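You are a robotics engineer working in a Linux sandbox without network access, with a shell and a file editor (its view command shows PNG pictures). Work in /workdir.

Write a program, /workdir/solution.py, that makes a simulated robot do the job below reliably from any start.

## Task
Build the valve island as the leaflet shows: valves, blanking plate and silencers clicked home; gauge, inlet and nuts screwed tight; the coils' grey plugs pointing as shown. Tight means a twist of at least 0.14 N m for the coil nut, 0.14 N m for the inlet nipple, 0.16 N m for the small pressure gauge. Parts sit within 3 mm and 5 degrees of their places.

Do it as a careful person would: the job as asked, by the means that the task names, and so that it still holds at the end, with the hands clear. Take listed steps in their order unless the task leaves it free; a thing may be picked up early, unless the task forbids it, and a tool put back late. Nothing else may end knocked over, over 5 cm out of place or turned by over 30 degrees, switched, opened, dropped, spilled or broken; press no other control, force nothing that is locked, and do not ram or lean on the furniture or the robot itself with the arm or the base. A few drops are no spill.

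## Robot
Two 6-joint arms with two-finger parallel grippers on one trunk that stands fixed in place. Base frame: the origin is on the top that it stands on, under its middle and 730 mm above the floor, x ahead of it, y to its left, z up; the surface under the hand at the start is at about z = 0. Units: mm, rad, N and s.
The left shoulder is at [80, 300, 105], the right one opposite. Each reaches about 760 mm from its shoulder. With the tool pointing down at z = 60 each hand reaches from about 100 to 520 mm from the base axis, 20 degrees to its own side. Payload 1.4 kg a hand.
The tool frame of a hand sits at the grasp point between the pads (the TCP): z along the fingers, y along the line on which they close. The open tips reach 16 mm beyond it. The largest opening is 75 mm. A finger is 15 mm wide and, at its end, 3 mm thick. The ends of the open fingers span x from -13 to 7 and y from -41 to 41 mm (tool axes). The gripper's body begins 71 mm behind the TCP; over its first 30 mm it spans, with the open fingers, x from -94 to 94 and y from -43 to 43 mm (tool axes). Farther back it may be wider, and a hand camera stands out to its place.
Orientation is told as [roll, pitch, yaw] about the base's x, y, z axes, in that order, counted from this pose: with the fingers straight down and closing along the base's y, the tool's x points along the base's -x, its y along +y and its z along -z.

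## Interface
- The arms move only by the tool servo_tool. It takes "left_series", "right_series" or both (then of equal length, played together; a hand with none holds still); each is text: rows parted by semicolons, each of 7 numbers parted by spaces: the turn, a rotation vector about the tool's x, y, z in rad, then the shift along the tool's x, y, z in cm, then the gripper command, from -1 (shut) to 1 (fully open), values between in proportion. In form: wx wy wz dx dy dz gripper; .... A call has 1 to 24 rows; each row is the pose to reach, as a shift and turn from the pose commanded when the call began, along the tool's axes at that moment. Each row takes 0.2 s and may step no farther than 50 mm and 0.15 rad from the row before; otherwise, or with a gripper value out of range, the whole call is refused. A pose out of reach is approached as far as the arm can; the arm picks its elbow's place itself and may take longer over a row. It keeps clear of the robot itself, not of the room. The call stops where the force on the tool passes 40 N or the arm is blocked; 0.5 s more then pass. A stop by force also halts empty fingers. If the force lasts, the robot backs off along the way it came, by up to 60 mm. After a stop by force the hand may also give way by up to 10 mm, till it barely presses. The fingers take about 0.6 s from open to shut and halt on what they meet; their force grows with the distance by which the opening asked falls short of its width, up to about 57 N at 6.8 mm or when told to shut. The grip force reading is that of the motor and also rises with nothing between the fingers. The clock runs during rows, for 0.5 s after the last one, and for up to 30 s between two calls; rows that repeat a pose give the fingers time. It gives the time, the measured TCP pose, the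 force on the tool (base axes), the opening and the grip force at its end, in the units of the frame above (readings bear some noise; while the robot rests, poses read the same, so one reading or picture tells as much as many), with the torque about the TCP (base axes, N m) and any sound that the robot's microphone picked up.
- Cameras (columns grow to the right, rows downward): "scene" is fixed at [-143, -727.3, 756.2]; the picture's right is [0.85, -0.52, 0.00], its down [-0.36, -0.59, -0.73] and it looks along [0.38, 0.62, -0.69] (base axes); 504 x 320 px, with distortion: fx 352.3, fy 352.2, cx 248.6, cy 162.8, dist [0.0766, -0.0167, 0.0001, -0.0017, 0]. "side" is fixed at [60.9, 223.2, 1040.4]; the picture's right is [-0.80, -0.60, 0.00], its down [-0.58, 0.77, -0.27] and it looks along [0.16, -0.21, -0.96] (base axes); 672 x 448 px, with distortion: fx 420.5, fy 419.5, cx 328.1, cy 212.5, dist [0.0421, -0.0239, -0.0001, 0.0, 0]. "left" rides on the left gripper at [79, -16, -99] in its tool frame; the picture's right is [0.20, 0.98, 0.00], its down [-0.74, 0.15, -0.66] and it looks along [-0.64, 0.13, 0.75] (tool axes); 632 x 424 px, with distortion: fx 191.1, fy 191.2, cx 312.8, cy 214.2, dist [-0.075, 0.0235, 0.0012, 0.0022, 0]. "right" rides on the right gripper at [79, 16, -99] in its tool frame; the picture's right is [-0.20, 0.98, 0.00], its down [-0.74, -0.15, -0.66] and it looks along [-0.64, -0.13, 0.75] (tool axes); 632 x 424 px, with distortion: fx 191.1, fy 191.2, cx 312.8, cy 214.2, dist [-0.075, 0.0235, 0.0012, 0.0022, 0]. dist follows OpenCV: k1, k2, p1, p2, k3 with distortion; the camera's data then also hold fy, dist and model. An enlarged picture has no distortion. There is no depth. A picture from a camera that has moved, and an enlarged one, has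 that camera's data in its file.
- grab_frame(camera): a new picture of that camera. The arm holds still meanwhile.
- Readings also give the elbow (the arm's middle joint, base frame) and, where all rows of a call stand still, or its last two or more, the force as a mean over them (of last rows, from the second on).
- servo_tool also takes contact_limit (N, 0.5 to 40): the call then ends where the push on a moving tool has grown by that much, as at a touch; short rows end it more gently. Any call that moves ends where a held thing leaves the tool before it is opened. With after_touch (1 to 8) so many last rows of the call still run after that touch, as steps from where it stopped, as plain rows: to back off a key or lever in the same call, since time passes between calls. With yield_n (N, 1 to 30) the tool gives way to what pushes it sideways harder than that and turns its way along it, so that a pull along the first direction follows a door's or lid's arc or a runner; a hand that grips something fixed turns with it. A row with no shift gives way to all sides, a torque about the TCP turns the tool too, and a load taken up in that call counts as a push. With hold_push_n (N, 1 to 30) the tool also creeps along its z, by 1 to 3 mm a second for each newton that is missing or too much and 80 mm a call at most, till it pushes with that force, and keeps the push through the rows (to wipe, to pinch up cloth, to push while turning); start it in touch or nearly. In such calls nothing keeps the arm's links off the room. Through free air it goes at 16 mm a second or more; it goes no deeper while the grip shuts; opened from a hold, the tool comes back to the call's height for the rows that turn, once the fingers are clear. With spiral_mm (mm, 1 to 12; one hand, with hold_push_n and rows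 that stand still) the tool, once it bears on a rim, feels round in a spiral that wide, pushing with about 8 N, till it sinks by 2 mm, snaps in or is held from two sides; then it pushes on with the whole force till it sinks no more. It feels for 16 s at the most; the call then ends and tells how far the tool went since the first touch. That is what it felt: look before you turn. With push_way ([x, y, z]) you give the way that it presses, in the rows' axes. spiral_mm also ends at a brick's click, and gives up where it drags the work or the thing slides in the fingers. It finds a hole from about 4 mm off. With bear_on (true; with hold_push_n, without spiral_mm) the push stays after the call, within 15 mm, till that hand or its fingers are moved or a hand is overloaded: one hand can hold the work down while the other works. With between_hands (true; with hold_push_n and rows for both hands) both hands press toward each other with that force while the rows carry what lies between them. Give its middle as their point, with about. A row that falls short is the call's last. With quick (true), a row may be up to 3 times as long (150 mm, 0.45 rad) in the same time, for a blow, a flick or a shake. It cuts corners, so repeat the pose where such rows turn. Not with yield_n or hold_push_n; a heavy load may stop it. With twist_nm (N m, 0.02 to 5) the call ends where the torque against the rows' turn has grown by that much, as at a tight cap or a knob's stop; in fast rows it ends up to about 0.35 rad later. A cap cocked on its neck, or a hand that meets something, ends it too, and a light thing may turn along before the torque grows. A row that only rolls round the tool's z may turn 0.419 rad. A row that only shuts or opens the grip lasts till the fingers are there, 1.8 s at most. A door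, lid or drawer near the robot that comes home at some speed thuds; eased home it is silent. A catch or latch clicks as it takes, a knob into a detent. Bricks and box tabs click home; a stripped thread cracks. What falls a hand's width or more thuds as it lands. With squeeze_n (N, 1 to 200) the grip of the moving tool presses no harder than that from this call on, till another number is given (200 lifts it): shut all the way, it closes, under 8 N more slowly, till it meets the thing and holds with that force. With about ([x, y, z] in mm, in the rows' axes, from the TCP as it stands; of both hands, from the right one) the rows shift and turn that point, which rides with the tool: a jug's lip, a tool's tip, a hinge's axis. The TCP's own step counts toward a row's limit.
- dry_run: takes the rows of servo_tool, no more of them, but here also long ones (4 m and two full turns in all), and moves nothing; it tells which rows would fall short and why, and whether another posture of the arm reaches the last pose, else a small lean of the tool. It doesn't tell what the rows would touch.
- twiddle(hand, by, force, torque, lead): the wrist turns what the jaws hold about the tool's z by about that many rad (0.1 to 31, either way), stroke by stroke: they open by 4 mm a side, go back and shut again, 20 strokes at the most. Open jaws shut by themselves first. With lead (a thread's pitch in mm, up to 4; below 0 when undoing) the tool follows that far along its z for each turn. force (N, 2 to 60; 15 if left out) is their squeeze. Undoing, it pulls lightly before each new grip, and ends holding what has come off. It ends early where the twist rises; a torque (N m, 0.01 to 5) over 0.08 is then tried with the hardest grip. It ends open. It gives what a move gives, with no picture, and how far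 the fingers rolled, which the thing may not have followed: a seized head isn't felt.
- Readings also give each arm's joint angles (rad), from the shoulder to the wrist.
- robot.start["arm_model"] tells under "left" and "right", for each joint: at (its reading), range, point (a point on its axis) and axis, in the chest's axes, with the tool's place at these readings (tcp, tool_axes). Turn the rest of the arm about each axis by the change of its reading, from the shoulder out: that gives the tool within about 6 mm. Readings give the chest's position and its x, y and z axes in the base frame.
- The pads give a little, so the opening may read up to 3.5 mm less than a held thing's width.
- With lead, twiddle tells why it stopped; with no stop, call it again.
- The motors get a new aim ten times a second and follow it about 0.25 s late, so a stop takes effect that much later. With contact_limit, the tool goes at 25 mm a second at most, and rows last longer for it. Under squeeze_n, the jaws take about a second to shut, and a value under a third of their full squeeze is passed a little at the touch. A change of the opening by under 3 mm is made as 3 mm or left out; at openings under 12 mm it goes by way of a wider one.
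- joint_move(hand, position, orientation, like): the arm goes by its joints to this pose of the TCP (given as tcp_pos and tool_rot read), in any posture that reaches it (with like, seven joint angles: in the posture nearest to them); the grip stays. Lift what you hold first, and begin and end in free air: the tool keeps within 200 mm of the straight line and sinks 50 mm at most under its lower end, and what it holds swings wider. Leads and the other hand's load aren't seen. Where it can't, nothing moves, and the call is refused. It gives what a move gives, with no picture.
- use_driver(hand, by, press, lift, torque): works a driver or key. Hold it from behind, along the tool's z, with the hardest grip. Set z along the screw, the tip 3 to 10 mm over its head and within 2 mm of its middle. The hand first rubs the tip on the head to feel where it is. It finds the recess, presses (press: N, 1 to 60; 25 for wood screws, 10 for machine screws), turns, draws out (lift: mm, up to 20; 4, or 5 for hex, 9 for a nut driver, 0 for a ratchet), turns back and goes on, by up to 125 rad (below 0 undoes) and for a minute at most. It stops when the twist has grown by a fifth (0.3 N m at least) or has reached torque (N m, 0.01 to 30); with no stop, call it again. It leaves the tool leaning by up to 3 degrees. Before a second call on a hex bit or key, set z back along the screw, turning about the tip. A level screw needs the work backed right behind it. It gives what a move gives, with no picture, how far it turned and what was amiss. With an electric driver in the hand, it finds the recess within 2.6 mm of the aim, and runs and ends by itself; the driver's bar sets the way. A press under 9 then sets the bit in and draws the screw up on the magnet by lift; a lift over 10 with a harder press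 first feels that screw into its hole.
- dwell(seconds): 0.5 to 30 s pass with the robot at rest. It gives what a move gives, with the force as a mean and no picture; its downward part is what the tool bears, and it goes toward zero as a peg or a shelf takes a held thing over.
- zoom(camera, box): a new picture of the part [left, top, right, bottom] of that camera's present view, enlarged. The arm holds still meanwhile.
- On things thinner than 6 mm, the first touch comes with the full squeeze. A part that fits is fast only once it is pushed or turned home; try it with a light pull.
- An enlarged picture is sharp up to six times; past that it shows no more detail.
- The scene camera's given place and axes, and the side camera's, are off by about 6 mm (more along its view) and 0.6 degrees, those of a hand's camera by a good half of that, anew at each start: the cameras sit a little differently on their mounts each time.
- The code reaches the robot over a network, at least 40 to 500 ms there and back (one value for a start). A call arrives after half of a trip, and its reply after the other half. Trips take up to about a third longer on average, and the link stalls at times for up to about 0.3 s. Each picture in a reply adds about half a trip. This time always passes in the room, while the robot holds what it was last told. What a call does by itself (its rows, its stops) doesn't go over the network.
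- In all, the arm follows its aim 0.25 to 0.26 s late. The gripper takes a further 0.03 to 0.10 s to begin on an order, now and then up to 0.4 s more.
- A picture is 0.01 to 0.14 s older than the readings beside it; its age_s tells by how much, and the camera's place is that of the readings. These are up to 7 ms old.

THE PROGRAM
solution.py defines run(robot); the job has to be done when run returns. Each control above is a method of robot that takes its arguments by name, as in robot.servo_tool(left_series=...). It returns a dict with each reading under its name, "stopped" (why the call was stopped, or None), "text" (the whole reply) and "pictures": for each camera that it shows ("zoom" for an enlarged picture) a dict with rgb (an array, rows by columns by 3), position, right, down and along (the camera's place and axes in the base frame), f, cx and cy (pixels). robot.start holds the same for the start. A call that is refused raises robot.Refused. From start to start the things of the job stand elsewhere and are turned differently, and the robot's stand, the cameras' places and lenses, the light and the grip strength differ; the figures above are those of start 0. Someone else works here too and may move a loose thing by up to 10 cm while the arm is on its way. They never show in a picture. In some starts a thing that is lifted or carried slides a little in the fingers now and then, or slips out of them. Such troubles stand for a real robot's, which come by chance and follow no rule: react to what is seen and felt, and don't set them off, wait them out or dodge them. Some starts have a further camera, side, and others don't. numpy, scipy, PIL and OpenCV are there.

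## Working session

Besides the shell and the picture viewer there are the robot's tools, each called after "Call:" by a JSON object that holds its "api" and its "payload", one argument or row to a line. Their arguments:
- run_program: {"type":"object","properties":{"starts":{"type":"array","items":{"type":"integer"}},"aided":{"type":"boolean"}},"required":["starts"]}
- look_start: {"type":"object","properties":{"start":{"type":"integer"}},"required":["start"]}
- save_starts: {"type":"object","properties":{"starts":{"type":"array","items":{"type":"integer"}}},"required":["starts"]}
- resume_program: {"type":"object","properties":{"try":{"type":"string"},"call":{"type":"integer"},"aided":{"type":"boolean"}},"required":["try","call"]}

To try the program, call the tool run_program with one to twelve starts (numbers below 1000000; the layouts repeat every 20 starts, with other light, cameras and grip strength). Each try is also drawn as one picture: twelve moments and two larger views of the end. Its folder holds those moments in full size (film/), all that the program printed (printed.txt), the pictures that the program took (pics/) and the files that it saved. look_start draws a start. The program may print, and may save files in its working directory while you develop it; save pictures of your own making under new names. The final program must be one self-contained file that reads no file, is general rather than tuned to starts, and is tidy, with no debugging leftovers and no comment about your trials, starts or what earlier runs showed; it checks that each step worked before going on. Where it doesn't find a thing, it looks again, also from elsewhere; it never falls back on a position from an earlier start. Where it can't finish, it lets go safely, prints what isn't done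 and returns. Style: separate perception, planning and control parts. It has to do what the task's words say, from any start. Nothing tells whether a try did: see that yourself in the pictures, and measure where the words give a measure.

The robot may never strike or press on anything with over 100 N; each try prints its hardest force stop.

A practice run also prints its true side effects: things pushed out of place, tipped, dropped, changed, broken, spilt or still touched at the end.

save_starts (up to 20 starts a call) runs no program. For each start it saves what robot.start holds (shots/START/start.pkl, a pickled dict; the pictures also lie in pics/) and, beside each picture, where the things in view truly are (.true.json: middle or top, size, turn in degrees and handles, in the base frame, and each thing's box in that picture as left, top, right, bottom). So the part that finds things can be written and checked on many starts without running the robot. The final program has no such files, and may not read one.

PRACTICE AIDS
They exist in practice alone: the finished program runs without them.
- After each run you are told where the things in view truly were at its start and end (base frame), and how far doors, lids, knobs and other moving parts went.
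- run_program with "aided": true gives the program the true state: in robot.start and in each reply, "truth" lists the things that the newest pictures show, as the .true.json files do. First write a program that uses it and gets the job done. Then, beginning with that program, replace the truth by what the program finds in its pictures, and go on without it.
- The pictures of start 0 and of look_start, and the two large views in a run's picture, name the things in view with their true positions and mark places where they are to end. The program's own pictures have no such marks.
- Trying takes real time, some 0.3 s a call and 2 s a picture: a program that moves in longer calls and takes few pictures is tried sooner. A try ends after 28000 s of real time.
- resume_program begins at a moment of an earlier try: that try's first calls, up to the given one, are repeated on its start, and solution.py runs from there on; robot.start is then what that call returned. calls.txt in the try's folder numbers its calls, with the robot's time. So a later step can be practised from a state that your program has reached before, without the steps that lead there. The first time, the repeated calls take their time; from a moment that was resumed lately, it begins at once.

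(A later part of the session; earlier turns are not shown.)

```bash
cd /workdir && cat src/55_grasps.py
```

```text
# ======================================================================================
# Planning: grasps, and the way of a part to its seat
# ======================================================================================

TIP = 16.0                 # the fingers end this far beyond the TCP
LIFT = 30.0                # straight way above each grasp
PLAYS = (5.0, 2.5)         # between a loose part and each finger that comes to take it
SEAT_PLAY = 3.5            # between a fitted part and each finger that lets go of it
PAD = grid_of(np.arange(-7, 4.1, 1), [0.0], np.arange(-2, TIP + 0.1, 1.5)).reshape(-1, 3)


@dataclass
class Grasps:
    tools: np.ndarray                 # the tool's poses in the part's frame
    widths: np.ndarray
    costs: np.ndarray

    def turned(self, turns):
        """These grasps, in each of the turns."""
        return Grasps((turns[:, None] @ self.tools).reshape(-1, 4, 4),
                      np.tile(self.widths, len(turns)), np.tile(self.costs, len(turns)))


@cache
def grasps_of(kind, offsets=(0,)):
    """All grasps whose pads lie well on the part while the rest of the hand keeps off it.

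    The grip's point lies at several depths between the pads, and at these offsets across them."""
    shape, found = kind.body, []
    turns = (turn(Y, circle_steps(48))[:, None] @ turn(Z, [0, np.pi])).reshape(-1, 4, 4)
    seatings = pose(position=grid_of(offsets, [0], np.array([3.5, 7, 11]) - TIP).reshape(-1, 3))
    for point, direction, width in kind.grips:
        tools = (shift(*point) @ aligning(Y, direction) @ turns[:, None] @ seatings).reshape(-1, 4, 4)
        touch = np.min([(shape.depth(carry(tools, PAD + side * (width / 2 - 0.5) * Y)) > 0).mean(1)
                        for side in (1, -1)], 0)
        ends, rest, _ = hand_points(int(width) + 3, 1)
        fingers = np.r_[ends[::2], rest[norm(rest) < 70], PAD[::3] + (width / 2 + 1) * Y,
                        PAD[::3] - (width / 2 + 1) * Y]
        fine = touch > 0.07
        fine[fine] = shape.depth(carry(tools[fine], fingers)).max(1) < 0
        cost = 0.25 / touch[fine] + norm(point - shape.centre) / 25
        found.append((tools[fine], np.full(len(cost), width), cost))
    return Grasps(*map(np.concatenate, zip(*found)))


def opening_for(width, play):
    return min(width + 2 * play, OPEN)


def way_out(tools):
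    """The direction along the pads that is nearest to straight up."""
    return unit(Z - tools[..., :3, 1] * tools[..., 2:3, 1])


def over_table(tools, widths):
    """Whether the open hand stays above z = 0."""
    fine = np.zeros(len(tools), bool)
    for width in np.unique(widths):
        corners, these = hand_points(int(width) + 10, 1)[2], widths == width
        heights = tools[these, 2, :3] @ corners.T + tools[these, 2, 3:]
        fine[these] = (heights > np.where(corners[:, 2] > -14, 1.2, 2.5)).all(1)
    return fine


def strain(arm, tools, widths, relief, rise=LIFT, play=5.0, leeway=1.2):
    """A cost for holding the open hand at each pose and rising from it; endless where it can't."""
    if len(tools) > 10000:
        return np.concatenate([strain(arm, *half, relief, rise, play, leeway)
                               for half in zip(np.array_split(tools, 2), np.array_split(widths, 2))])
    costs = np.full(len(tools), np.inf)
    near = np.flatnonzero(over_table(tools, widths) & (norm(tools[:, :3, 3] - arm.foot) < 700))
    joints = arm.joints_for(tools[near])
    margin = np.minimum(joint_margin(joints), joint_margin(arm.joints_for(moved(tools[near], rise * Z))))
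    for width in np.unique(widths):
        these = np.flatnonzero((widths[near] == width) & (margin > 0.03))
        for chunk in np.array_split(these, 1 + len(these) // 500):
            ends, rest = room_for(arm, joints[chunk], opening_for(width, play), relief)
            fine = (ends >= leeway) & (rest >= 2 * leeway)
            costs[near[chunk[fine]]] = (3 / ends[fine].clip(0.5) + 6 / rest[fine].clip(1)
                                        + 0.12 / margin[chunk[fine]])
    for mishap in arm.mishaps:
        costs[near] += 4 * np.exp(-np.nan_to_num(norm(joints - mishap) / 0.3) ** 2)
    return costs + 3 * np.abs(tools[:, 2, 1])


def closing_cost(arm, tools, widths, relief):
    """A cost for each pose at which the fingers, shutting, would meet something else first."""
    return 8 * np.isinf(strain(arm, tools, widths, relief, play=0.5, leeway=-0.1))


def grounded(shape, place):
    return moved(place, -carry(place, shape.corners)[:, 2].min() * Z)


@cache
def holds_of(kind):
    """The ways to hold a kind that stands at the origin, or is tipped and will settle there.

    For each: the grasp's index, the stance's index, the tip, the held pose and the settled one."""
    shape, grasps, rows = kind.body, grasps_of(kind), []
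    for stance, up in enumerate(kind.stands):
        rest = grounded(shape, aligning(up, Z) @ inverse(shift(*shape.centre)))
        corners, left = carry(rest, shape.corners), np.ones(len(grasps.tools), bool)
        tips = [(0.0, X), *product((kind.slack / 2, kind.slack), (X, -X, Y, -Y))]
        for (tip, way), twin in product(tips, kind.turns):
            edge = pose(position=way * (corners[corners[:, 2] < 1] @ way).max())
            held = grounded(shape, edge @ turn(np.cross(Z, way), tip) @ inverse(edge) @ rest @ twin)
            tools = held @ grasps.tools
            fine = left & (np.abs(tools[:, 2, 1]) < 0.06 + tip) & over_table(tools, grasps.widths)
            rows += [(index, stance, tip, held, rest @ twin) for index in np.flatnonzero(fine)]
            left &= ~fine
    return [np.array(column) for column in zip(*rows)]


def free_spots(scene, relief, arms, radius, shunned):
    """Level, roomy places on or between the boards: some near each arm, some that both can reach."""
    def around(diameter):
        return spots[:, None] + np.c_[ring(diameter, 16), np.zeros(16)]

    right, left = sorted(board.place[1, 3] for board in scene.boards)
    spots = grid_of(np.arange(150, 470, 10.0), np.arange(right - 110, left + 110, 10.0), [0.0]).reshape(-1, 3)
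    spots[:, 2] = relief.height(spots)
    for point in shunned:
        spots = spots[norm(spots[:, :2] - point[:2]) > 110]
    if len(scene.clutter):
        spots = spots[cKDTree(scene.clutter[:, :2]).query(spots[:, :2], [4])[0][:, 0] > radius + 5]
    spots = spots[(relief.height(spots, 6) < np.minimum(spots[:, 2], BOARD_TOP) + 1)
                  & (relief.height(around(44)).min(1) > spots[:, 2] - 1)]
    uneven = (np.abs(relief.height(around(2 * radius + 6), 3) - spots[:, 2:]) > 1).mean(1)
    crowd = np.mean([relief.height(around(diameter), 6) > 25 for diameter in (70, 130, 220)], (0, 2))
    outs, chosen = np.array([norm(spots - arm.foot) for arm in arms]), []
    for out in (*outs, outs.max(0)):
        count = len(chosen) + 4
        for spot in spots[np.argsort(4 * uneven + 4 * crowd + np.abs(out - 320) / 80)]:
            if len(chosen) < count and all(norm(spot - other) > 45 for other in chosen):
                chosen.append(spot)
    return np.reshape(chosen, (-1, 3))


def rests_freely(shape, places, relief):
    """Whether the shape stands on level ground at these poses, with room round it."""
    points = carry(places, shape.outline)
    floor = points[..., 2].min(1, keepdims=True)
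    return ((relief.height(points, 4) < floor + 1.5) & (relief.height(points) > floor - 1.5)).all(1)


@dataclass
class Move:
    """One pick and put."""

    arm: object
    part: Thing
    grasp: np.ndarray
    width: float
    play: float                       # between each open finger and the part
    goal: np.ndarray                  # the part's pose as the fingers open
    rest: np.ndarray                  # its pose afterwards
    seat: Seat                        # None where it is only set down
    cost: float
    origin: np.ndarray                # its pose before

    @property
    def holds(self):
        return self.arm.opening == 0 and self.arm.gap > max(self.width - 12, 4)

    @property
    def load(self):
        """The held part's outline in the tool's frame."""
        return carry(inverse(self.grasp), self.part.shape.outline) if self.part.state == "held" else None


class Planner:
    """Plans backward for one kind: what each grasp leads to, for each arm, and at what cost."""

    def __init__(self, scene, kind, reliefs, shunned=()):
        self.scene, self.kind, self.reliefs, self.shunned = scene, kind, reliefs, shunned
        self.grasps = grasps_of(kind)
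        self.costs = {arm: np.full(len(self.grasps.tools), np.inf) for arm in reliefs}
        self.puts = {arm: {} for arm in reliefs}

    def offer(self, arm, indices, costs, goals, rests, seat=None):
        """Keeps for each grasp the cheapest way to put the part."""
        costs = costs + self.grasps.costs[indices]
        order = np.argsort(costs)
        for best in order[np.unique(indices[order], return_index=True)[1]]:
            if costs[best] < self.costs[arm][indices[best]]:
                self.costs[arm][indices[best]] = costs[best]
                self.puts[arm][indices[best]] = goals[best], rests[best], seat

    def add_seat(self, seat, manifold):
        """Offers the seat to the grasps that suit it; a thread needs the round grip, on its axis."""
        tools, widths = self.kind.turns[:, None] @ self.grasps.tools, self.grasps.widths
        leans, screwed = np.pi - tilt_of(tools), seat.way == "screw"
        coaxial = (norm(tools[..., :2, 3]) < 0.1) & (widths == widths[0])
        ways, indices = np.nonzero((leans <= seat.lean + 0.01) & (coaxial | (not screwed)))
        goals = manifold @ seat.centred @ self.kind.turns[ways]
        tools = goals @ self.grasps.tools[indices]
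        for arm, relief in self.reliefs.items():
            costs, *further = (strain(arm, tools @ roll, widths[indices], relief, seat.travel + 8, SEAT_PLAY)
                               for roll in turn(Z, np.arange(0, 0.1 + 2 * screwed, 0.25)))
            costs += 1.5 * leans[ways, indices] * (seat.lean < 0.5) + 0.5 * np.isinf(np.cumsum(further, 0)).sum(0)
            self.offer(arm, indices, costs, goals, goals, seat)

    @cached_property
    def stagings(self):
        """Every hold at every free spot and heading: grasp, rest's number, tip, poses and strains."""
        indices, stances, tips, held, settled = holds_of(self.kind)
        relief = next(iter(self.reliefs.values()))
        spots = free_spots(self.scene, relief, self.reliefs, self.kind.shape.radius, self.shunned)
        ontos = on_table(spots[:, :1], spots[:, 1:2], circle_steps(12), spots[:, 2:])
        rests = ontos[:, :, None] @ settled[np.unique(stances, return_index=True)[1]]
        free = rests_freely(self.kind.body, rests.reshape(-1, 4, 4), relief).reshape(rests.shape[:3])
        spot, heading, hold = np.nonzero(free[..., np.unique(stances, return_inverse=True)[1]])
        onto = ontos[spot, heading]
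        alike = (np.abs(settled[hold, 2, 2]) > 0.99) & (self.kind.shape.folds > 2)
        numbers = (spot * 12 + heading * ~alike) * len(self.kind.stands) + stances[hold]
        tools = onto @ (held @ self.grasps.tools[indices])[hold]
        strains = {arm: strain(arm, tools, self.grasps.widths[indices[hold]], relief)
                   + 0.7 * (np.pi - tilt_of(tools)) for arm, relief in self.reliefs.items()}
        fine = np.isfinite(np.min(list(strains.values()), 0))
        onto, hold = onto[fine], hold[fine]
        return (indices[hold], numbers[fine], tips[hold], onto @ held[hold], onto @ settled[hold],
                {arm: costs[fine] for arm, costs in strains.items()})

    def add_staging(self, at_most=np.inf):
        """Offers to set the part down, at the cost of the best way on from there."""
        indices, numbers, tips, goals, rests, strains = self.stagings
        onward = np.full(numbers.max(initial=0) + 1, at_most)
        for arm, costs in strains.items():
            np.minimum.at(onward, numbers, np.where(tips, np.inf, costs + self.costs[arm][indices]))
        for arm, costs in strains.items():
            self.offer(arm, indices, 2 + costs + 8 * tips + onward[numbers], goals, rests)

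    def moves(self, part, reliefs, chance):
        """For each arm and opening, the best move that begins with the part as it lies."""
        for (arm, relief), play in product(reliefs.items(), PLAYS):
            usable = np.isfinite(self.costs[arm]) & np.ones((len(self.kind.turns), 1), bool)
            ways, indices = np.nonzero(usable)
            grasps, widths = self.kind.turns[ways] @ self.grasps.tools[indices], self.grasps.widths[indices]
            totals = (self.costs[arm][indices] + chance * RANDOM.random(len(ways)) + 15 / play - 3
                      + strain(arm, part.place @ grasps, widths, relief, play=play))
            fine = np.isfinite(totals)
            if fine.any():
                totals[fine] += closing_cost(arm, part.place @ grasps[fine], widths[fine], relief)
                best = totals.argmin()
                *places, seat = self.puts[arm][indices[best]]
                yield Move(arm, part, grasps[best], widths[best], play,
                           *(places @ inverse(self.kind.turns[ways[best]])), seat, totals[best], part.place)


def cheapest(moves):
    return min(moves, key=lambda move: move.cost, default=None)


def can_take(part, reliefs):
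    grasps = grasps_of(part.kind).turned(part.kind.turns)
    return any(np.isfinite(strain(arm, part.place @ grasps.tools, grasps.widths, relief, play=play)).any()
               for (arm, relief), play in product(reliefs.items(), PLAYS))


def plan_toward(scene, seat, reliefs, chance, ignored=(), among=()):
    """The next move toward filling the seat; `reliefs` gives each arm's, without some things."""
    loose = among or scene.loose(seat.kind)
    parts = {part: own for part in loose if can_take(part, own := reliefs([part, *ignored]))}
    if not parts:
        return None
    planner = Planner(scene, seat.kind, reliefs([*parts, *ignored] if len(parts) == 1 else ignored))
    planner.add_seat(seat, scene.manifold.place)
    for stages in range(4):
        move = cheapest(move for part, own in parts.items() for move in planner.moves(part, own, chance))
        if stages == 3 or move and move.cost < 9 + 7 * stages:
            return move
        planner.add_staging()


def plan_hold(scene, part, reliefs, chance):
    """A move that takes hold of a fitted part and leaves it in its seat."""
    own = reliefs([part])
    planner = Planner(scene, part.kind, own)
    planner.add_seat(part.seat, scene.manifold.place)
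    return cheapest(planner.moves(part, own, chance))


def plan_removal(scene, part, reliefs, chance, shunned):
    """A move that takes the part anywhere but near these points."""
    planner = Planner(scene, part.kind, reliefs(), shunned)
    planner.add_staging(0.0)
    return cheapest(planner.moves(part, reliefs([part]), chance))


def layings(scene, shape, place, arm, relief):
    """Poses on free spots in which the shape lies as it does at this one."""
    centre = carry(place, shape.centre)
    spots = free_spots(scene, relief, [arm], shape.radius + 10, [centre])
    ontos = on_table(spots[:, :1], spots[:, 1:2], circle_steps(12), spots[:, 2:])
    return (ontos @ grounded(shape, moved(place, -centre))).reshape(-1, 4, 4)


def way_back(scene, move, relief):
    """Where to put a held part down again: where it came from, or else on a free spot, low and near."""
    goals = np.r_[[move.origin], layings(scene, move.part.kind.body, move.origin, move.arm, relief)]
    costs = strain(move.arm, goals @ move.grasp, np.full(len(goals), move.width), relief, 15, move.play, -0.1)
    return goals[(costs + goals[:, 2, 3] / 3 + norm(goals[:, :3, 3] - move.origin[:3, 3]) / 30).argmin()]


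def rescues(scene, part, reliefs, chance):
    """Moves that take a part by any grasp that just fits in, and lay it as it lies on a free spot."""
    grasps = grasps_of(part.kind, (-6, -3, 0, 3, 6)).turned(part.kind.turns)
    for (arm, relief), play in product(reliefs([part]).items(), (4.0, 1.5)):
        costs = (grasps.costs + chance * RANDOM.random(len(grasps.costs)) + 6 / play
                 + strain(arm, part.place @ grasps.tools, grasps.widths, relief, play=play, leeway=-0.1)
                 + closing_cost(arm, part.place @ grasps.tools, grasps.widths, relief))
        goals = layings(scene, part.kind.body, part.place, arm, relief)
        for index in np.argsort(costs)[:10]:
            grasp, width = grasps.tools[index], grasps.widths[index]
            totals = (costs[index] + norm(goals[:, :3, 3] - part.centre) / 100
                      + strain(arm, goals @ grasp, np.full(len(goals), width), relief))
            if np.isfinite(totals).any():
                goal = goals[totals.argmin()]
                yield Move(arm, part, grasp, width, play, goal, goal, None, totals.min(), part.place)


def plan_clearing(scene, seat, reliefs, chance):
    """A move that takes a part which has fallen onto the island toward this seat, or else off the island."""
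    for part in scene.fallen():
        move = (part.kind is seat.kind and plan_toward(scene, seat, reliefs, chance, among=[part])
                or plan_removal(scene, part, reliefs, chance, []) or cheapest(rescues(scene, part, reliefs, chance)))
        if move:
            return move
    return None


def plan_room(scene, seat, reliefs, chance):
    """A move that takes a hindering part away from the seat, or from a part that could fill it."""
    points = np.array([carry(scene.manifold.place, seat.at), *[part.centre for part in scene.loose(seat.kind)]])
    others, ignored = [part for part in scene.having("loose") if part.kind is not seat.kind], []
    for part in sorted(others, key=lambda part: norm(points - part.centre).min())[:5]:
        removal = plan_removal(scene, part, reliefs, chance, [*points, part.centre])
        if removal:
            ignored.append(part)
            if plan_toward(scene, seat, reliefs, chance, ignored):
                return removal
    return None


def plan_rescue(scene, seat, reliefs, chance):
    return cheapest(move for part in scene.loose(seat.kind) for move in rescues(scene, part, reliefs, chance))
```

```bash
cd /workdir/dev && cat t22.py; echo ----; cat t24.py; echo ----; cat H.py; (time python t22.py) 2>&1 | tail -20
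```

```text
import sys,time,pickle; sys.path[:0]=['/workdir/tools','/workdir/dev']
src=''.join(open(f).read()+'\n' for f in sorted(__import__('glob').glob('/workdir/src/*.py')))
exec(src); import builtins
exec(open('/workdir/dev/log.py').read()); print=builtins.print
for f in ['050_start1132/m1006','050_start1101/m1059','050_start1101/m660','050_start1122/m1370','050_start1122/m1397','050_start1129/m949','050_start1130/m1193','050_start1132/m624','050_start1122/m611']:
    try: c=load_state(None,'/workdir/runs/%s.st'%f)
    except FileNotFoundError: print(f,'none'); continue
    sc=c.scene; t=time.time(); seat=sc.empty_seats()[0]
    m=plan_clearing(sc,seat,c.reliefs,.1)
    print(f,seat.kind.name,[(p.kind.name,carry(inverse(sc.manifold.place),p.centre).round()) for p in sc.fallen()],m and (m.part.kind.name,m.arm.hand,bool(m.seat),m.goal[:3,3].round(),round(m.cost)),round(time.time()-t,1))
    if m:
        m.part.state='held'; t=time.time(); g=way_back(sc,m,c.relief(m.arm)); print('   back',m.origin[:3,3].round(),g[:3,3].round(),round(time.time()-t,1))
c=load_state(None,'/workdir/runs/050_start1133/s3.st'); sc=c.scene
for seat in SEATS[4:]:
    m=plan_toward(sc,seat,c.reliefs,.1)
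    if m: m.part.state='held'; g=way_back(sc,m,c.relief(m.arm)); print('   back',m.part.kind.name,m.origin[:3,3].round(),g[:3,3].round()); m.part.state='loose'
----
exec(open('H.py').read())
for run,st,lo,hi,true in [('051_start1217','m522',508,515,[350,-43]),('051_start1217','m522',500,515,[350,-43]),('051_start1217','m640',560,640,[350,-43])]:
    c=state(run,st); sc=c.scene
    P=pics(run,lo,hi,'photograph' if lo!=500 else None); print(len(P))
    for p in sc.loose(SILENCER_KIND): sc.parts.remove(p)
    known=sc.things()
    for p in P: p.expect(known)
    ground=sc.ground(); far,middle,_=sc.table.place[:3,3]
    col=ColourMap(P,ground,(60,middle-TABLE_WIDTH/2),(far,middle+TABLE_WIDTH/2))
    for m in (WHITE,BLACK):
        pk=col.peaks((m,),200); loc=carry(inverse(sc.manifold.place),pk); on=(np.abs(loc[:,:2])<FLANGE).all(1)
        print(m,len(pk),[(int(i),loc[i].round().tolist()) for i in np.flatnonzero(on)])
    t=time.time(); n=0; out=[]
    for spot in carry(sc.manifold.place,grid_of(np.arange(-132,133,24),[-24,0,24],[TOP]).reshape(-1,3)):
        near=[t for t in known if norm(t.centre-spot)<t.shape.radius+60]
        views=best_views(P,spot+12*Z,12,4,near); f=views and search_part(SILENCER_KIND,spot,views,ground,near)
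        if f and f.share: out.append((carry(inverse(sc.manifold.place)@f.place,SILENCER.centre).round().tolist(),round(f.share,2),round(f.colour,2),round(f.score)))
    print(round(time.time()-t),str(out).replace('np.float64',''))
----
import sys,time,pickle,glob,builtins; sys.path[:0]=['/workdir/tools','/workdir/dev']
exec(''.join(open(f).read()+'\n' for f in sorted(glob.glob('/workdir/src/*.py'))))
exec(open('/workdir/dev/log.py').read()); print=builtins.print
def pics(run,lo=0,hi=1e9,by=None):
    out=[]
    for l in pickle.load(open(f'/workdir/runs/{run}/pics.pkl','rb')):
        if lo<=l['n']<=hi and by in(None,l['by']):
            d=dict(l['pic']); d['rgb']=np.ascontiguousarray(cv2.imdecode(d['rgb'],1)[...,::-1]); P=Picture(d,l['camera'],l['gains'])
            P.in_front=[(hand_in_view(round(l['gap'],1)),inverse(l['mount']))]; P.n=l['n']; P.joints=l['joints']; out.append(P)
    return out
def state(run,name): return load_state(None,f'/workdir/runs/{run}/{name}.st')
050_start1130/m1193 coil nut [('coil nut', array([ 57.,   8., 103.]))] ('coil nut', 'left', True, array([183.,  32.,  90.]), 4) 0.7
   back [182.  37.  98.] [331. 142.   6.] 0.1
050_start1132/m624 silencer [('silencer', array([47.,  3., 45.]))] ('silencer', 'right', False, array([249., -95.,   8.]), 11) 5.1
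   back [162.  45.  45.] [162.  45.  45.] 0.1
050_start1122/m611 blanking plate [('blanking plate', array([19., -3., 51.]))] ('blanking plate', 'left', True, array([209., -41.,  32.]), 3) 0.4
   back [214. -54.  44.] [320.   5.   6.] 0.1
   back blue valve [221.  51.  21.] [221.  51.  21.]
   back red valve [199. 236.  21.] [199. 236.  21.]
   back blanking plate [ 238. -578.    9.] [ 238. -578.    9.]
   back green valve [238. 166.   9.] [238. 166.   9.]
   back coil [376. 253.   8.] [376. 253.   8.]
   back coil [376. 253.   8.] [376. 253.   8.]
   back coil [376. 253.   8.] [376. 253.   8.]
   back coil nut [ 220. -364.    9.] [ 220. -364.    9.]
   back coil nut [ 383. -355.    9.] [ 383. -355.    9.]
   back coil nut [ 220. -364.    9.] [ 220. -364.    9.]

real	0m42.030s
user	0m57.324s
sys	0m0.565s
```

```bash
cd /workdir && cat src/57_berth.py src/60_arm.py src/62_cell.py
```

```text
# ======================================================================================
# Planning: where the manifold should stand, and how to slide it there
# ======================================================================================

SLIDING_GRASPS = (shift(0, 0, TOP + 2) @ turn(Y, np.pi + np.array([0, 0.2, -0.2, 0.4, -0.4]))[:, None]
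                  @ turn(Z, [0, np.pi])).reshape(-1, 4, 4)


@dataclass
class Slide:
    arm: object
    grasp: np.ndarray
    path: np.ndarray                  # the manifold's poses
    blockers: list                    # loose parts that have to go first

    @property
    def swept(self):
        return carry(self.path[::3], [[x, 0, 0] for x in (-110, -40, 40, 110)]).reshape(-1, 3)


def berth_costs(places, scene, arms):
    """By how many mm the seats still to be filled lie out of easy reach, at these poses."""
    costs = np.zeros(len(places))
    for kind, far in ((NUT_KIND, 360), (COIL_KIND, 400), (NIPPLE_KIND, 410), (GAUGE_KIND, 410)):
        seats = [seat.at for seat in scene.empty_seats() if seat.kind is kind]
        if seats:
            parts = np.mean([part.centre for part in scene.loose(kind)] or [np.zeros(3)], 0)
            seats = carry(places, seats)[..., :2]
            out = norm(seats - min(arms, key=lambda arm: norm(arm.foot - parts)).foot[:2])
            costs += ((out - far).clip(0) + (230 - out).clip(0) + (155 - norm(seats)).clip(0)).max(1)
    return costs


def can_finish(scene, place, reliefs):
    """Whether each empty seat can be reached with a grasp that the table allows, at this pose."""
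    island = [(MANIFOLD, place)]
    for seat in SEATS:
        if seat in scene.empty_seats():
            planner = Planner(scene, seat.kind, reliefs([scene.manifold, *scene.parts], island))
            planner.add_seat(seat, place)
            if not np.isfinite([costs[holds_of(seat.kind)[0]] for costs in planner.costs.values()]).any():
                return False
        island.append((seat.kind.shape, place @ seat.centred))
    return True


def in_the_way(part, path):
    gaps = (np.abs(carry(inverse(path) @ part.place, part.shape.outline)[..., :2]) - FLANGE).max(2).min(1)
    return gaps[1:].min() < min(gaps[0] - 0.5, 5) or gaps[-1] < 12


def plan_slide(scene, reliefs, unmovable):
    """The slide that gains most for its trouble, if any."""
    start, arms = levelled(scene.manifold.place), list(reliefs())
    x, y, yaw = *start[:2, 3], yaw_of(start)
    changes = grid_of(np.arange(200, 321, 15) - x, np.arange(-110, 61, 15) - y, np.arange(-1.6, 1.61, 0.16))
    changes = changes.reshape(-1, 3)
    now = berth_costs(start[None], scene, arms)[0] + 200 * (not can_finish(scene, start, reliefs))
    gains = now - berth_costs(on_table(*(changes + [x, y, yaw]).T), scene, arms) - norm(changes * [1, 1, 100]) / 12
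    rim, share = MANIFOLD.points[MANIFOLD.points[:, 2] < 1], np.linspace(0, 1, 16)[:, None]
    ground, options = Relief(scene.obstacles([scene.manifold, *scene.parts])), []
    for index, early in product(np.flatnonzero(gains > 8), (1, 2.5, 0.4)):
        path = on_table(*([x, y, yaw] + changes[index] * share ** [1, 1, early]).T)
        rims = carry(path, rim)
        if max(ground.height(rims[first:], layer).max() for first, layer in ((1, 0), (3, 3), (-1, 5))) < 0.5:
            blockers = [part for part in scene.having("loose") if in_the_way(part, path)]
            gain = gains[index] - 15 * len(blockers) - abs(early - 1)
            if gain > 8 and not set(blockers) & unmovable:
                options.append((gain, path, blockers))
    for _, path, blockers in sorted(options, key=lambda option: -option[0])[:60]:
        tools = (path[::3, None] @ SLIDING_GRASPS).reshape(-1, 4, 4)
        strains = {arm: strain(arm, tools, np.full(len(tools), MANIFOLD_WIDTH), relief).reshape(6, -1).max(0)
                   + np.pi - tilt_of(SLIDING_GRASPS)
                   for arm, relief in reliefs([scene.manifold, *blockers]).items()}
        arm = min(strains, key=lambda arm: strains[arm].min())
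        if np.isfinite(strains[arm].min()) and can_finish(scene, path[-1], reliefs):
            return Slide(arm, SLIDING_GRASPS[strains[arm].argmin()], path, blockers)
    return None
# ======================================================================================
# Control: one arm
# ======================================================================================

OPEN = 75.0
STIFFNESS = np.array([80, 80, 80, 10, 10, 10]) * 1e3   # of each joint, N mm / rad
FRICTION = np.array([4, 10, 8, 6, 6, 7]) * 1e-3        # by which each joint trails its aim


def camera_pose(data):
    left, _, right = np.linalg.svd(np.array([data["right"], data["down"], data["along"]]).T)
    return pose(left @ right, data["position"])


class Setback(Exception):
    """A step went wrong; the job takes it up again from how things stand."""


class Stuck(Exception):
    """The job can't go on."""


class Lost(Setback):
    """A part, or the manifold, is not where it was thought to be."""

    def __init__(self, thing):
        super().__init__(f"the {thing.kind.name if thing.kind else 'manifold'} is not where it was")
        self.thing = thing


class Arm:
    """Joint values are as the motors read them; poses are true ones, as far as calibrated."""

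    def __init__(self, robot, hand):
        self.robot, self.hand = robot, hand
        self.side = 1 if hand == "left" else -1
        self.base = self.foot = np.array([60.0, 300.0 * self.side, 0.0])
        self.note(robot.start)
        self.start_rates = jacobian(self.base, self.joints)[:3]
        self.aim, self.opening = self.joints.copy(), OPEN
        self.lens = robot.start["pictures"][hand]
        self.given_mount = inverse(forward(self.base, self.joints)) @ camera_pose(self.lens)
        self.mount, self.errors = self.given_mount, np.zeros(6)
        self.gains = white_balance([self.lens["rgb"]])
        self.parking, self.heard = folded(0.2 * self.side), ""
        self.mishaps = []                 # postures in which the present step has gone wrong

    def note(self, reply):
        def reading(name):
            return np.array(reply[f"{self.hand}_{name}"], float)
        rotation = Rotation.from_euler("xyz", reading("tool_rot")).as_matrix()
        self.joints = backward(self.base, pose(rotation, reading("tcp_pos")) @ TOOL_DOWN)
        self.gap, self.moment = float(reading("finger_gap")), reading("moment")
        self.reply = reply
        return reply

    @property
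    def tool(self):
        return self.tool_at(self.joints)

    def tool_at(self, joints):
        return forward(self.foot, joints + self.errors)

    def joints_for(self, tools):
        return backward(self.foot, tools) - self.errors

    def play(self, rows, **options):
        """Sends joint aims, one for each fifth of a second."""
        rows = np.clip(rows, JOINT_LOW, JOINT_HIGH)
        for first in range(0, len(rows), 24):
            part = rows[first:first + 24]
            steps = between(forward(self.foot, self.aim), forward(self.foot, part))
            grip = np.full(len(part), self.opening / OPEN * 2 - 1)
            text = "; ".join(" ".join(f"{number:.5f}" for number in row)
                             for row in np.c_[steps[:, 3:], steps[:, :3] / 10, grip])
            try:
                reply = self.note(self.robot.servo_tool(**{f"{self.hand}_series": text}, **options))
            except self.robot.Refused as refusal:
                raise Setback(f"a move was refused: {refusal}") from refusal
            self.heard += reply["text"]
            if "out of reach" in reply["text"]:
                reply["stopped"] = "out of reach"
            if reply["stopped"]:
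                self.take_up()
                break
            self.aim = part[-1].copy()
        return reply

    def anchor(self):
        """Tells the robot the aim as a whole; rows only tell its changes, and their errors add up."""
        tool = forward(self.base, self.aim) @ TOOL_DOWN
        with suppress(self.robot.Refused):
            self.note(self.robot.joint_move(
                hand=self.hand, position=tool[:3, 3].tolist(),
                orientation=Rotation.from_matrix(tool[:3, :3]).as_euler("xyz").tolist(),
                like=[float(angle) for angle in self.reply[f"{self.hand}_joint angles"]]))

    def take_up(self):
        """Makes the pose that the arm has reached its aim."""
        self.aim = self.joints.clip(JOINT_LOW, JOINT_HIGH)
        self.anchor()

    def follow(self, path, pace=35.0, hold=1, **options):
        """Goes along a dense path of joints at `pace` mm a row, easing in and out."""
        path = np.vstack([self.aim, path])
        if not np.isfinite(path).all():
            raise Setback("a pose is out of reach")
        tools = forward(self.foot, path)
        steps = between(tools[:-1], tools[1:])
        cost = np.maximum(norm(steps[:, :3]) / pace, norm(steps[:, 3:]) / min(0.135, pace / 120))
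        marks = np.r_[0, np.cumsum(cost + 1e-9)]
        count = int(np.ceil(marks[-1] + 1.5))
        speeds = np.minimum(1, np.minimum(np.arange(1, count + 1) / 2, np.arange(count, 0, -1) / 3))
        rows = np.array([np.interp(speeds.cumsum() / speeds.sum() * marks[-1], marks, column)
                         for column in path.T]).T
        return self.play(np.vstack([rows] + [rows[-1]] * hold), **options)

    def swing(self, joints, **options):
        return self.follow(np.linspace(self.aim, joints, 30), **options)

    def lead_for(self, joints, force=(0, 0, 0), torque=(0, 0, 0), point=None):
        """How far the aim has to lead these joints for a force at a point, and a torque (N mm)."""
        lever = np.zeros(3) if point is None else point - self.tool_at(joints)[:3, 3]
        load = np.r_[force, np.cross(lever, force) + torque]
        return jacobian(self.foot, joints + self.errors).T @ load / STIFFNESS

    def trace(self, tools, pace=12.0, lead=0.0, **options):
        """Goes through tool poses from where the arm is, with each joint led by its friction."""
        path = np.vstack([self.joints, self.joints_for(tools)])
        reached = np.isfinite(path).all(1)
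        if not reached[1:].any():
            raise Setback("a pose is out of reach")
        path, lead = path[reached], np.broadcast_to(lead, (len(tools), 6))[reached[1:]]
        recent = path[1:] - path[np.maximum(np.arange(1, len(path)) - 4, 0)]
        return self.follow(path[1:] + FRICTION * np.tanh(recent / 0.0015) + lead, pace, **options)

    def glide(self, tool, pace=12.0, **options):
        start = self.tool
        return self.trace(start @ as_pose(np.linspace(0, 1, 13)[1:, None] * between(start, tool)), pace, **options)

    def rise(self, height):
        return self.glide(moved(self.tool, height * Z))

    def relax(self):
        """Takes the aim back to where the arm is, so that it presses on nothing."""
        return self.swing(self.joints.copy(), pace=10.0)

    def set_opening(self, opening, **options):
        self.opening = float(np.clip(opening, 0, OPEN))
        return self.play([self.aim] * 2, **options)

    def shoot(self, point=None, span=60.0, box=None):
        """A picture of `span` mm to each side of a point, or of a box of the camera's view."""
        camera = self.tool @ self.mount
        width, height = self.lens["rgb"].shape[1::-1]
        if box is None:
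            local = carry(inverse(camera), point)
            slope = local[:2] / max(local[2], 20)
            bend = 1 + np.polyval([self.lens["dist"][1], self.lens["dist"][0], 0], min(slope @ slope, 2))
            middle = slope * bend * self.lens["f"] + [self.lens["cx"], self.lens["cy"]]
            half = np.clip(span * self.lens["f"] * norm(local) / max(local[2], 20) ** 2, 36, 200)
            half = np.array([1.5, 1]) * 2 * round(half / 2)
            middle = np.rint(middle).clip(half, [width, height] - half)
            box = (*(middle - half), *(middle + half))
        data = self.robot.zoom(camera=self.hand, box=[int(edge) for edge in box])["pictures"]["zoom"]
        picture = Picture(data, camera, self.gains, self, self.joints.copy())
        picture.in_front = [(hand_in_view(round(self.gap, 1)), inverse(self.mount))]
        return picture
# ======================================================================================
# Control: both arms in the scene; looking round
# ======================================================================================

NEAR_BOX, WIDE_BOX = (130, 0, 490, 240), (66, 0, 566, 332)


class Cell:
    def __init__(self, robot):
        self.arms = [Arm(robot, "left"), Arm(robot, "right")]
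        self.scene = Scene(self.arms)

    def other(self, arm):
        return self.arms[arm is self.arms[0]]

    def relief(self, arm, without=(), added=()):
        idle = self.other(arm)
        parked = (PARKED_ARM, on_table(*idle.foot[:2], idle.parking[0]))
        return Relief([*self.scene.obstacles(without), *added, parked])

    def reliefs(self, without=(), added=()):
        return {arm: self.relief(arm, without, added) for arm in self.arms}

    def park(self, arm):
        if norm(arm.aim - arm.parking) > 0.05:
            self.travel(arm, arm.parking, self.relief(arm))

    def go(self, arm, joints, relief, load=None):
        self.park(self.other(arm))
        self.travel(arm, joints, relief, load)

    def travel(self, arm, joints, relief, load=None):
        path = None if joints is None else Route(arm, joints, relief, load).plan()
        if path is None:
            raise Setback("there is no free way")
        stopped = arm.follow(path, 35.0 if load is None else 20.0, hold=2)["stopped"]
        if stopped:
            raise Setback(f"the {arm.hand} arm was stopped: {stopped}")

    def set_opening(self, arm, opening):
        """Gives the empty hand another opening, at a height where its fingers meet nothing on their way."""
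        relief, postures = self.relief(arm), np.vstack([arm.aim, postures_over(arm, arm.tool, 10)])
        room = np.min([room_for(arm, postures, gap, relief) for gap in np.linspace(arm.gap, opening, 8)], (0, 1))
        chosen = np.minimum(room, 4).argmax()
        if chosen:
            self.travel(arm, postures[chosen], relief)
        arm.set_opening(opening)

    def photograph(self, arm, postures, targets, span):
        """Yields a picture of each target, from its posture."""
        relief = self.relief(arm)
        for index in tour(np.reshape(postures, (-1, 6)), arm.aim):
            with suppress(Setback):
                self.go(arm, postures[index], relief)
                yield arm.shoot(targets[index], span)

    def first_look(self, arm, aside):
        """Finds the camera on the hand; then pictures of the middle of the table and of the room."""
        def lookout(heading, out, height, lean, box):
            place = on_table(*arm.foot[:2], -arm.side * heading) @ shift(out, 0, height)
            arm.swing(arm.joints_for(place @ turn(Y, -lean) @ TOOL_DOWN), hold=2)
            return arm.shoot(box=box)

        arm.swing(folded(-0.2 * arm.side), hold=2)
        fingers = []
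        for opening in (20, OPEN):
            arm.set_opening(opening)
            fingers.insert(0, (arm.shoot(carry(arm.tool, [0, 0, -8]), 42), arm.gap))
        arm.mount = find_mount(fingers, arm.given_mount)
        pictures = [lookout(0.95 - aside, 215, 200, aside, NEAR_BOX),
                    lookout(0.7, 250, 230, 0.35 + aside, WIDE_BOX),
                    lookout(aside, 230, 230, 0.2, WIDE_BOX)]
        arm.swing(arm.parking)
        arm.gains = white_balance([arm.lens["rgb"], *(picture.rgb for picture in pictures)])
        for picture in pictures:
            picture.gains = arm.gains
        return pictures

    def find_room(self):
        """Finds the manifold and the furniture, roughly; returns the calibration begun with that."""
        scene = self.scene
        for arm in self.arms:
            arm.swing(arm.parking)
        for aside in (0.0, 0.15, -0.1):
            pictures = [self.first_look(arm, aside) for arm in self.arms]
            fits = [find_manifold(own[0]) for own in pictures]
            best = fits[np.argmax([fit.share + 0.2 * tag_support(fit.place, own[0]) * (fit.share > 0.55)
                                   for own, fit in zip(pictures, fits)])]
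            if best.share < 0.55:
                continue
            scene.manifold, calibration = Thing(MANIFOLD, levelled(best.place)), Calibration(self.arms)
            for own, fit in zip(pictures, fits):
                if fit is best or (fit.share > 0.65 and MANIFOLD.apart(fit.place, best.place) < 90):
                    calibration.add(own[0], scene.manifold, fit)
            calibration.solve()
            if self.find_furniture([picture for own in pictures for picture in own[1:]]):
                return calibration, [picture for own in pictures for picture in own[1:]]
        raise Setback("the manifold and the boards are not in sight")

    def find_furniture(self, pictures):
        scene = self.scene
        for picture in pictures:
            picture.recalibrate()
        boards = [find_board(arm.side, [picture for picture in pictures if picture.arm is arm])
                  for arm in self.arms]
        if all(boards):
            scene.boards, scene.table = boards, find_table(boards, pictures)
            scene.leaflet = find_leaflet(pictures) or scene.leaflet
        return all(boards)

    def calibrate(self, arm, calibration):
        """Looks at the manifold from postures that differ as much as can be."""
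        manifold, relief, postures, targets = self.scene.manifold, self.relief(arm), [], []
        for x, distance in grid_of([-60, 60], [200, 270]).reshape(-1, 2):
            target = carry(manifold.place, [x, 0, TOP])
            found, _ = viewpoints(arm, target, distance, relief, (0.2, 0.5, 0.8))
            postures, targets = [*postures, *found], targets + [target] * len(found)
        chosen = spread_out(np.array(postures) * [2, 2, 2, 1.5, 1.5, 1], 10)
        for picture in self.photograph(arm, np.array(postures)[chosen], np.array(targets)[chosen], 90):
            fit = find_manifold(picture, manifold.place)
            if fit.share > 0.6:
                if turned_round(fit.place, manifold.place):
                    manifold.place, calibration.sightings = levelled(fit.place), []
                calibration.add(picture, manifold, fit)
                calibration.solve()

    def survey(self, arm, targets, views=2):
        """Wide pictures of places on the table, each from unlike sides."""
        relief, postures, aims = self.relief(arm), [], []
        for target in targets:
            found, sights = viewpoints(arm, target, 270, relief, (0.25, 0.5, 0.75))
            costs = 0.05 * np.abs(found[:, 5]) + 2 * relief.hides(target, sights)
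            for bearing in RANDOM.random() * np.pi + circle_steps(views) if len(found) else ():
                best = (costs + norm(sights - unit(Z + 0.55 * turn(Z, bearing)[:3, 0]))).argmin()
                costs += 0.5 * (norm(sights - sights[best]) < 0.2)
                postures.append(found[best])
                aims.append(target)
        return list(self.photograph(arm, postures, aims, 125))

    def survey_all(self):
        x, y, _ = np.mean([board.place[:3, 3] for board in self.scene.boards], 0)
        xs, outs = x + np.array([-85, 95]), np.array([100, 240, 380, 500])
        return [picture for arm in self.arms
                for picture in self.survey(arm, grid_of(xs, y + arm.side * outs, [10]).reshape(-1, 3))]

    def views_of(self, arm, point, distance, span, load=None):
        """Yields pictures of a point: from near where the arm is, then from elsewhere."""
        relief = self.relief(arm)
        postures, _ = viewpoints(arm, point, distance, relief, load=load)
        for index in spread_out(postures, 3, norm(postures - arm.aim).argmin()) if len(postures) else ():
            self.go(arm, postures[index], relief, load)
            yield arm.shoot(point, span)

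    def find_manifold_again(self, arm, load=None):
        scene = self.scene
        for picture in self.views_of(arm, scene.manifold.centre, 240, 140, load):
            for anywhere in (False, True):
                fit = find_manifold(picture, scene.manifold.place, scene.island, anywhere)
                if fit.share > 0.6:
                    return scene.move_manifold(levelled(fit.place))
        raise Setback("the manifold is not in sight")

    def check_island(self, arm):
        """Searches for each fitted part that is seen, from afar and then from near, to have left its seat."""
        scene = self.scene
        with suppress(Setback):
            for part in scene.vanished(self.views_of(arm, scene.manifold.centre, 240, 150)):
                if part in scene.vanished(self.views_of(arm, part.centre, 170, 90)):
                    print(f"{part.kind.name}: it isn't seen in its seat")
                    scene.parts.remove(part)
                    self.search([part.centre])
                    scene.parts = [part if found.kind is part.kind and part.shape.apart(found.place, part.place) < 5
                                   else found for found in scene.parts]

    def look_round(self, spots):
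        """Searches round one spot after the other; tells if no part is missing then."""
        for spot in spots:
            near, far = sorted(self.arms, key=lambda arm: norm(arm.foot - spot))
            self.scene.update(self.survey(near, [spot], 5) or self.survey(far, [spot], 5))
            if not self.scene.missing():
                return True
        return False

    def search(self, spots=()):
        """Looks for missing parts under these spots, then everywhere, then where that look didn't get to."""
        if not self.look_round([spot * [1, 1, 0] + 10 * Z for spot in spots]):
            pictures = self.survey_all()
            self.scene.update(pictures)
            if self.scene.missing():
                self.look_round(self.scene.blind_spots(pictures))

    def explore(self):
        """Calibrates both arms and finds everything on the table."""
        scene = self.scene
        calibration, wide = self.find_room()
        for arm in 2 * self.arms:
            if sum(sighting.arm is arm for sighting in calibration.sightings) < 6:
                self.calibrate(arm, calibration)
        self.find_furniture(wide)
        pictures = self.survey_all()
        for picture, board in product(pictures + wide, scene.boards):
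            fit = fit_edges(board.shape, board.place, [picture], (5, 3, 1.5, 0.8), information(8, 0.03))
            if fit.length > 400 and fit.share > 0.55:
                calibration.add(picture, board, fit)
        calibration.solve()
        for picture in pictures:
            picture.recalibrate()
        scene.update(pictures)
        scene.unexplored = []
```

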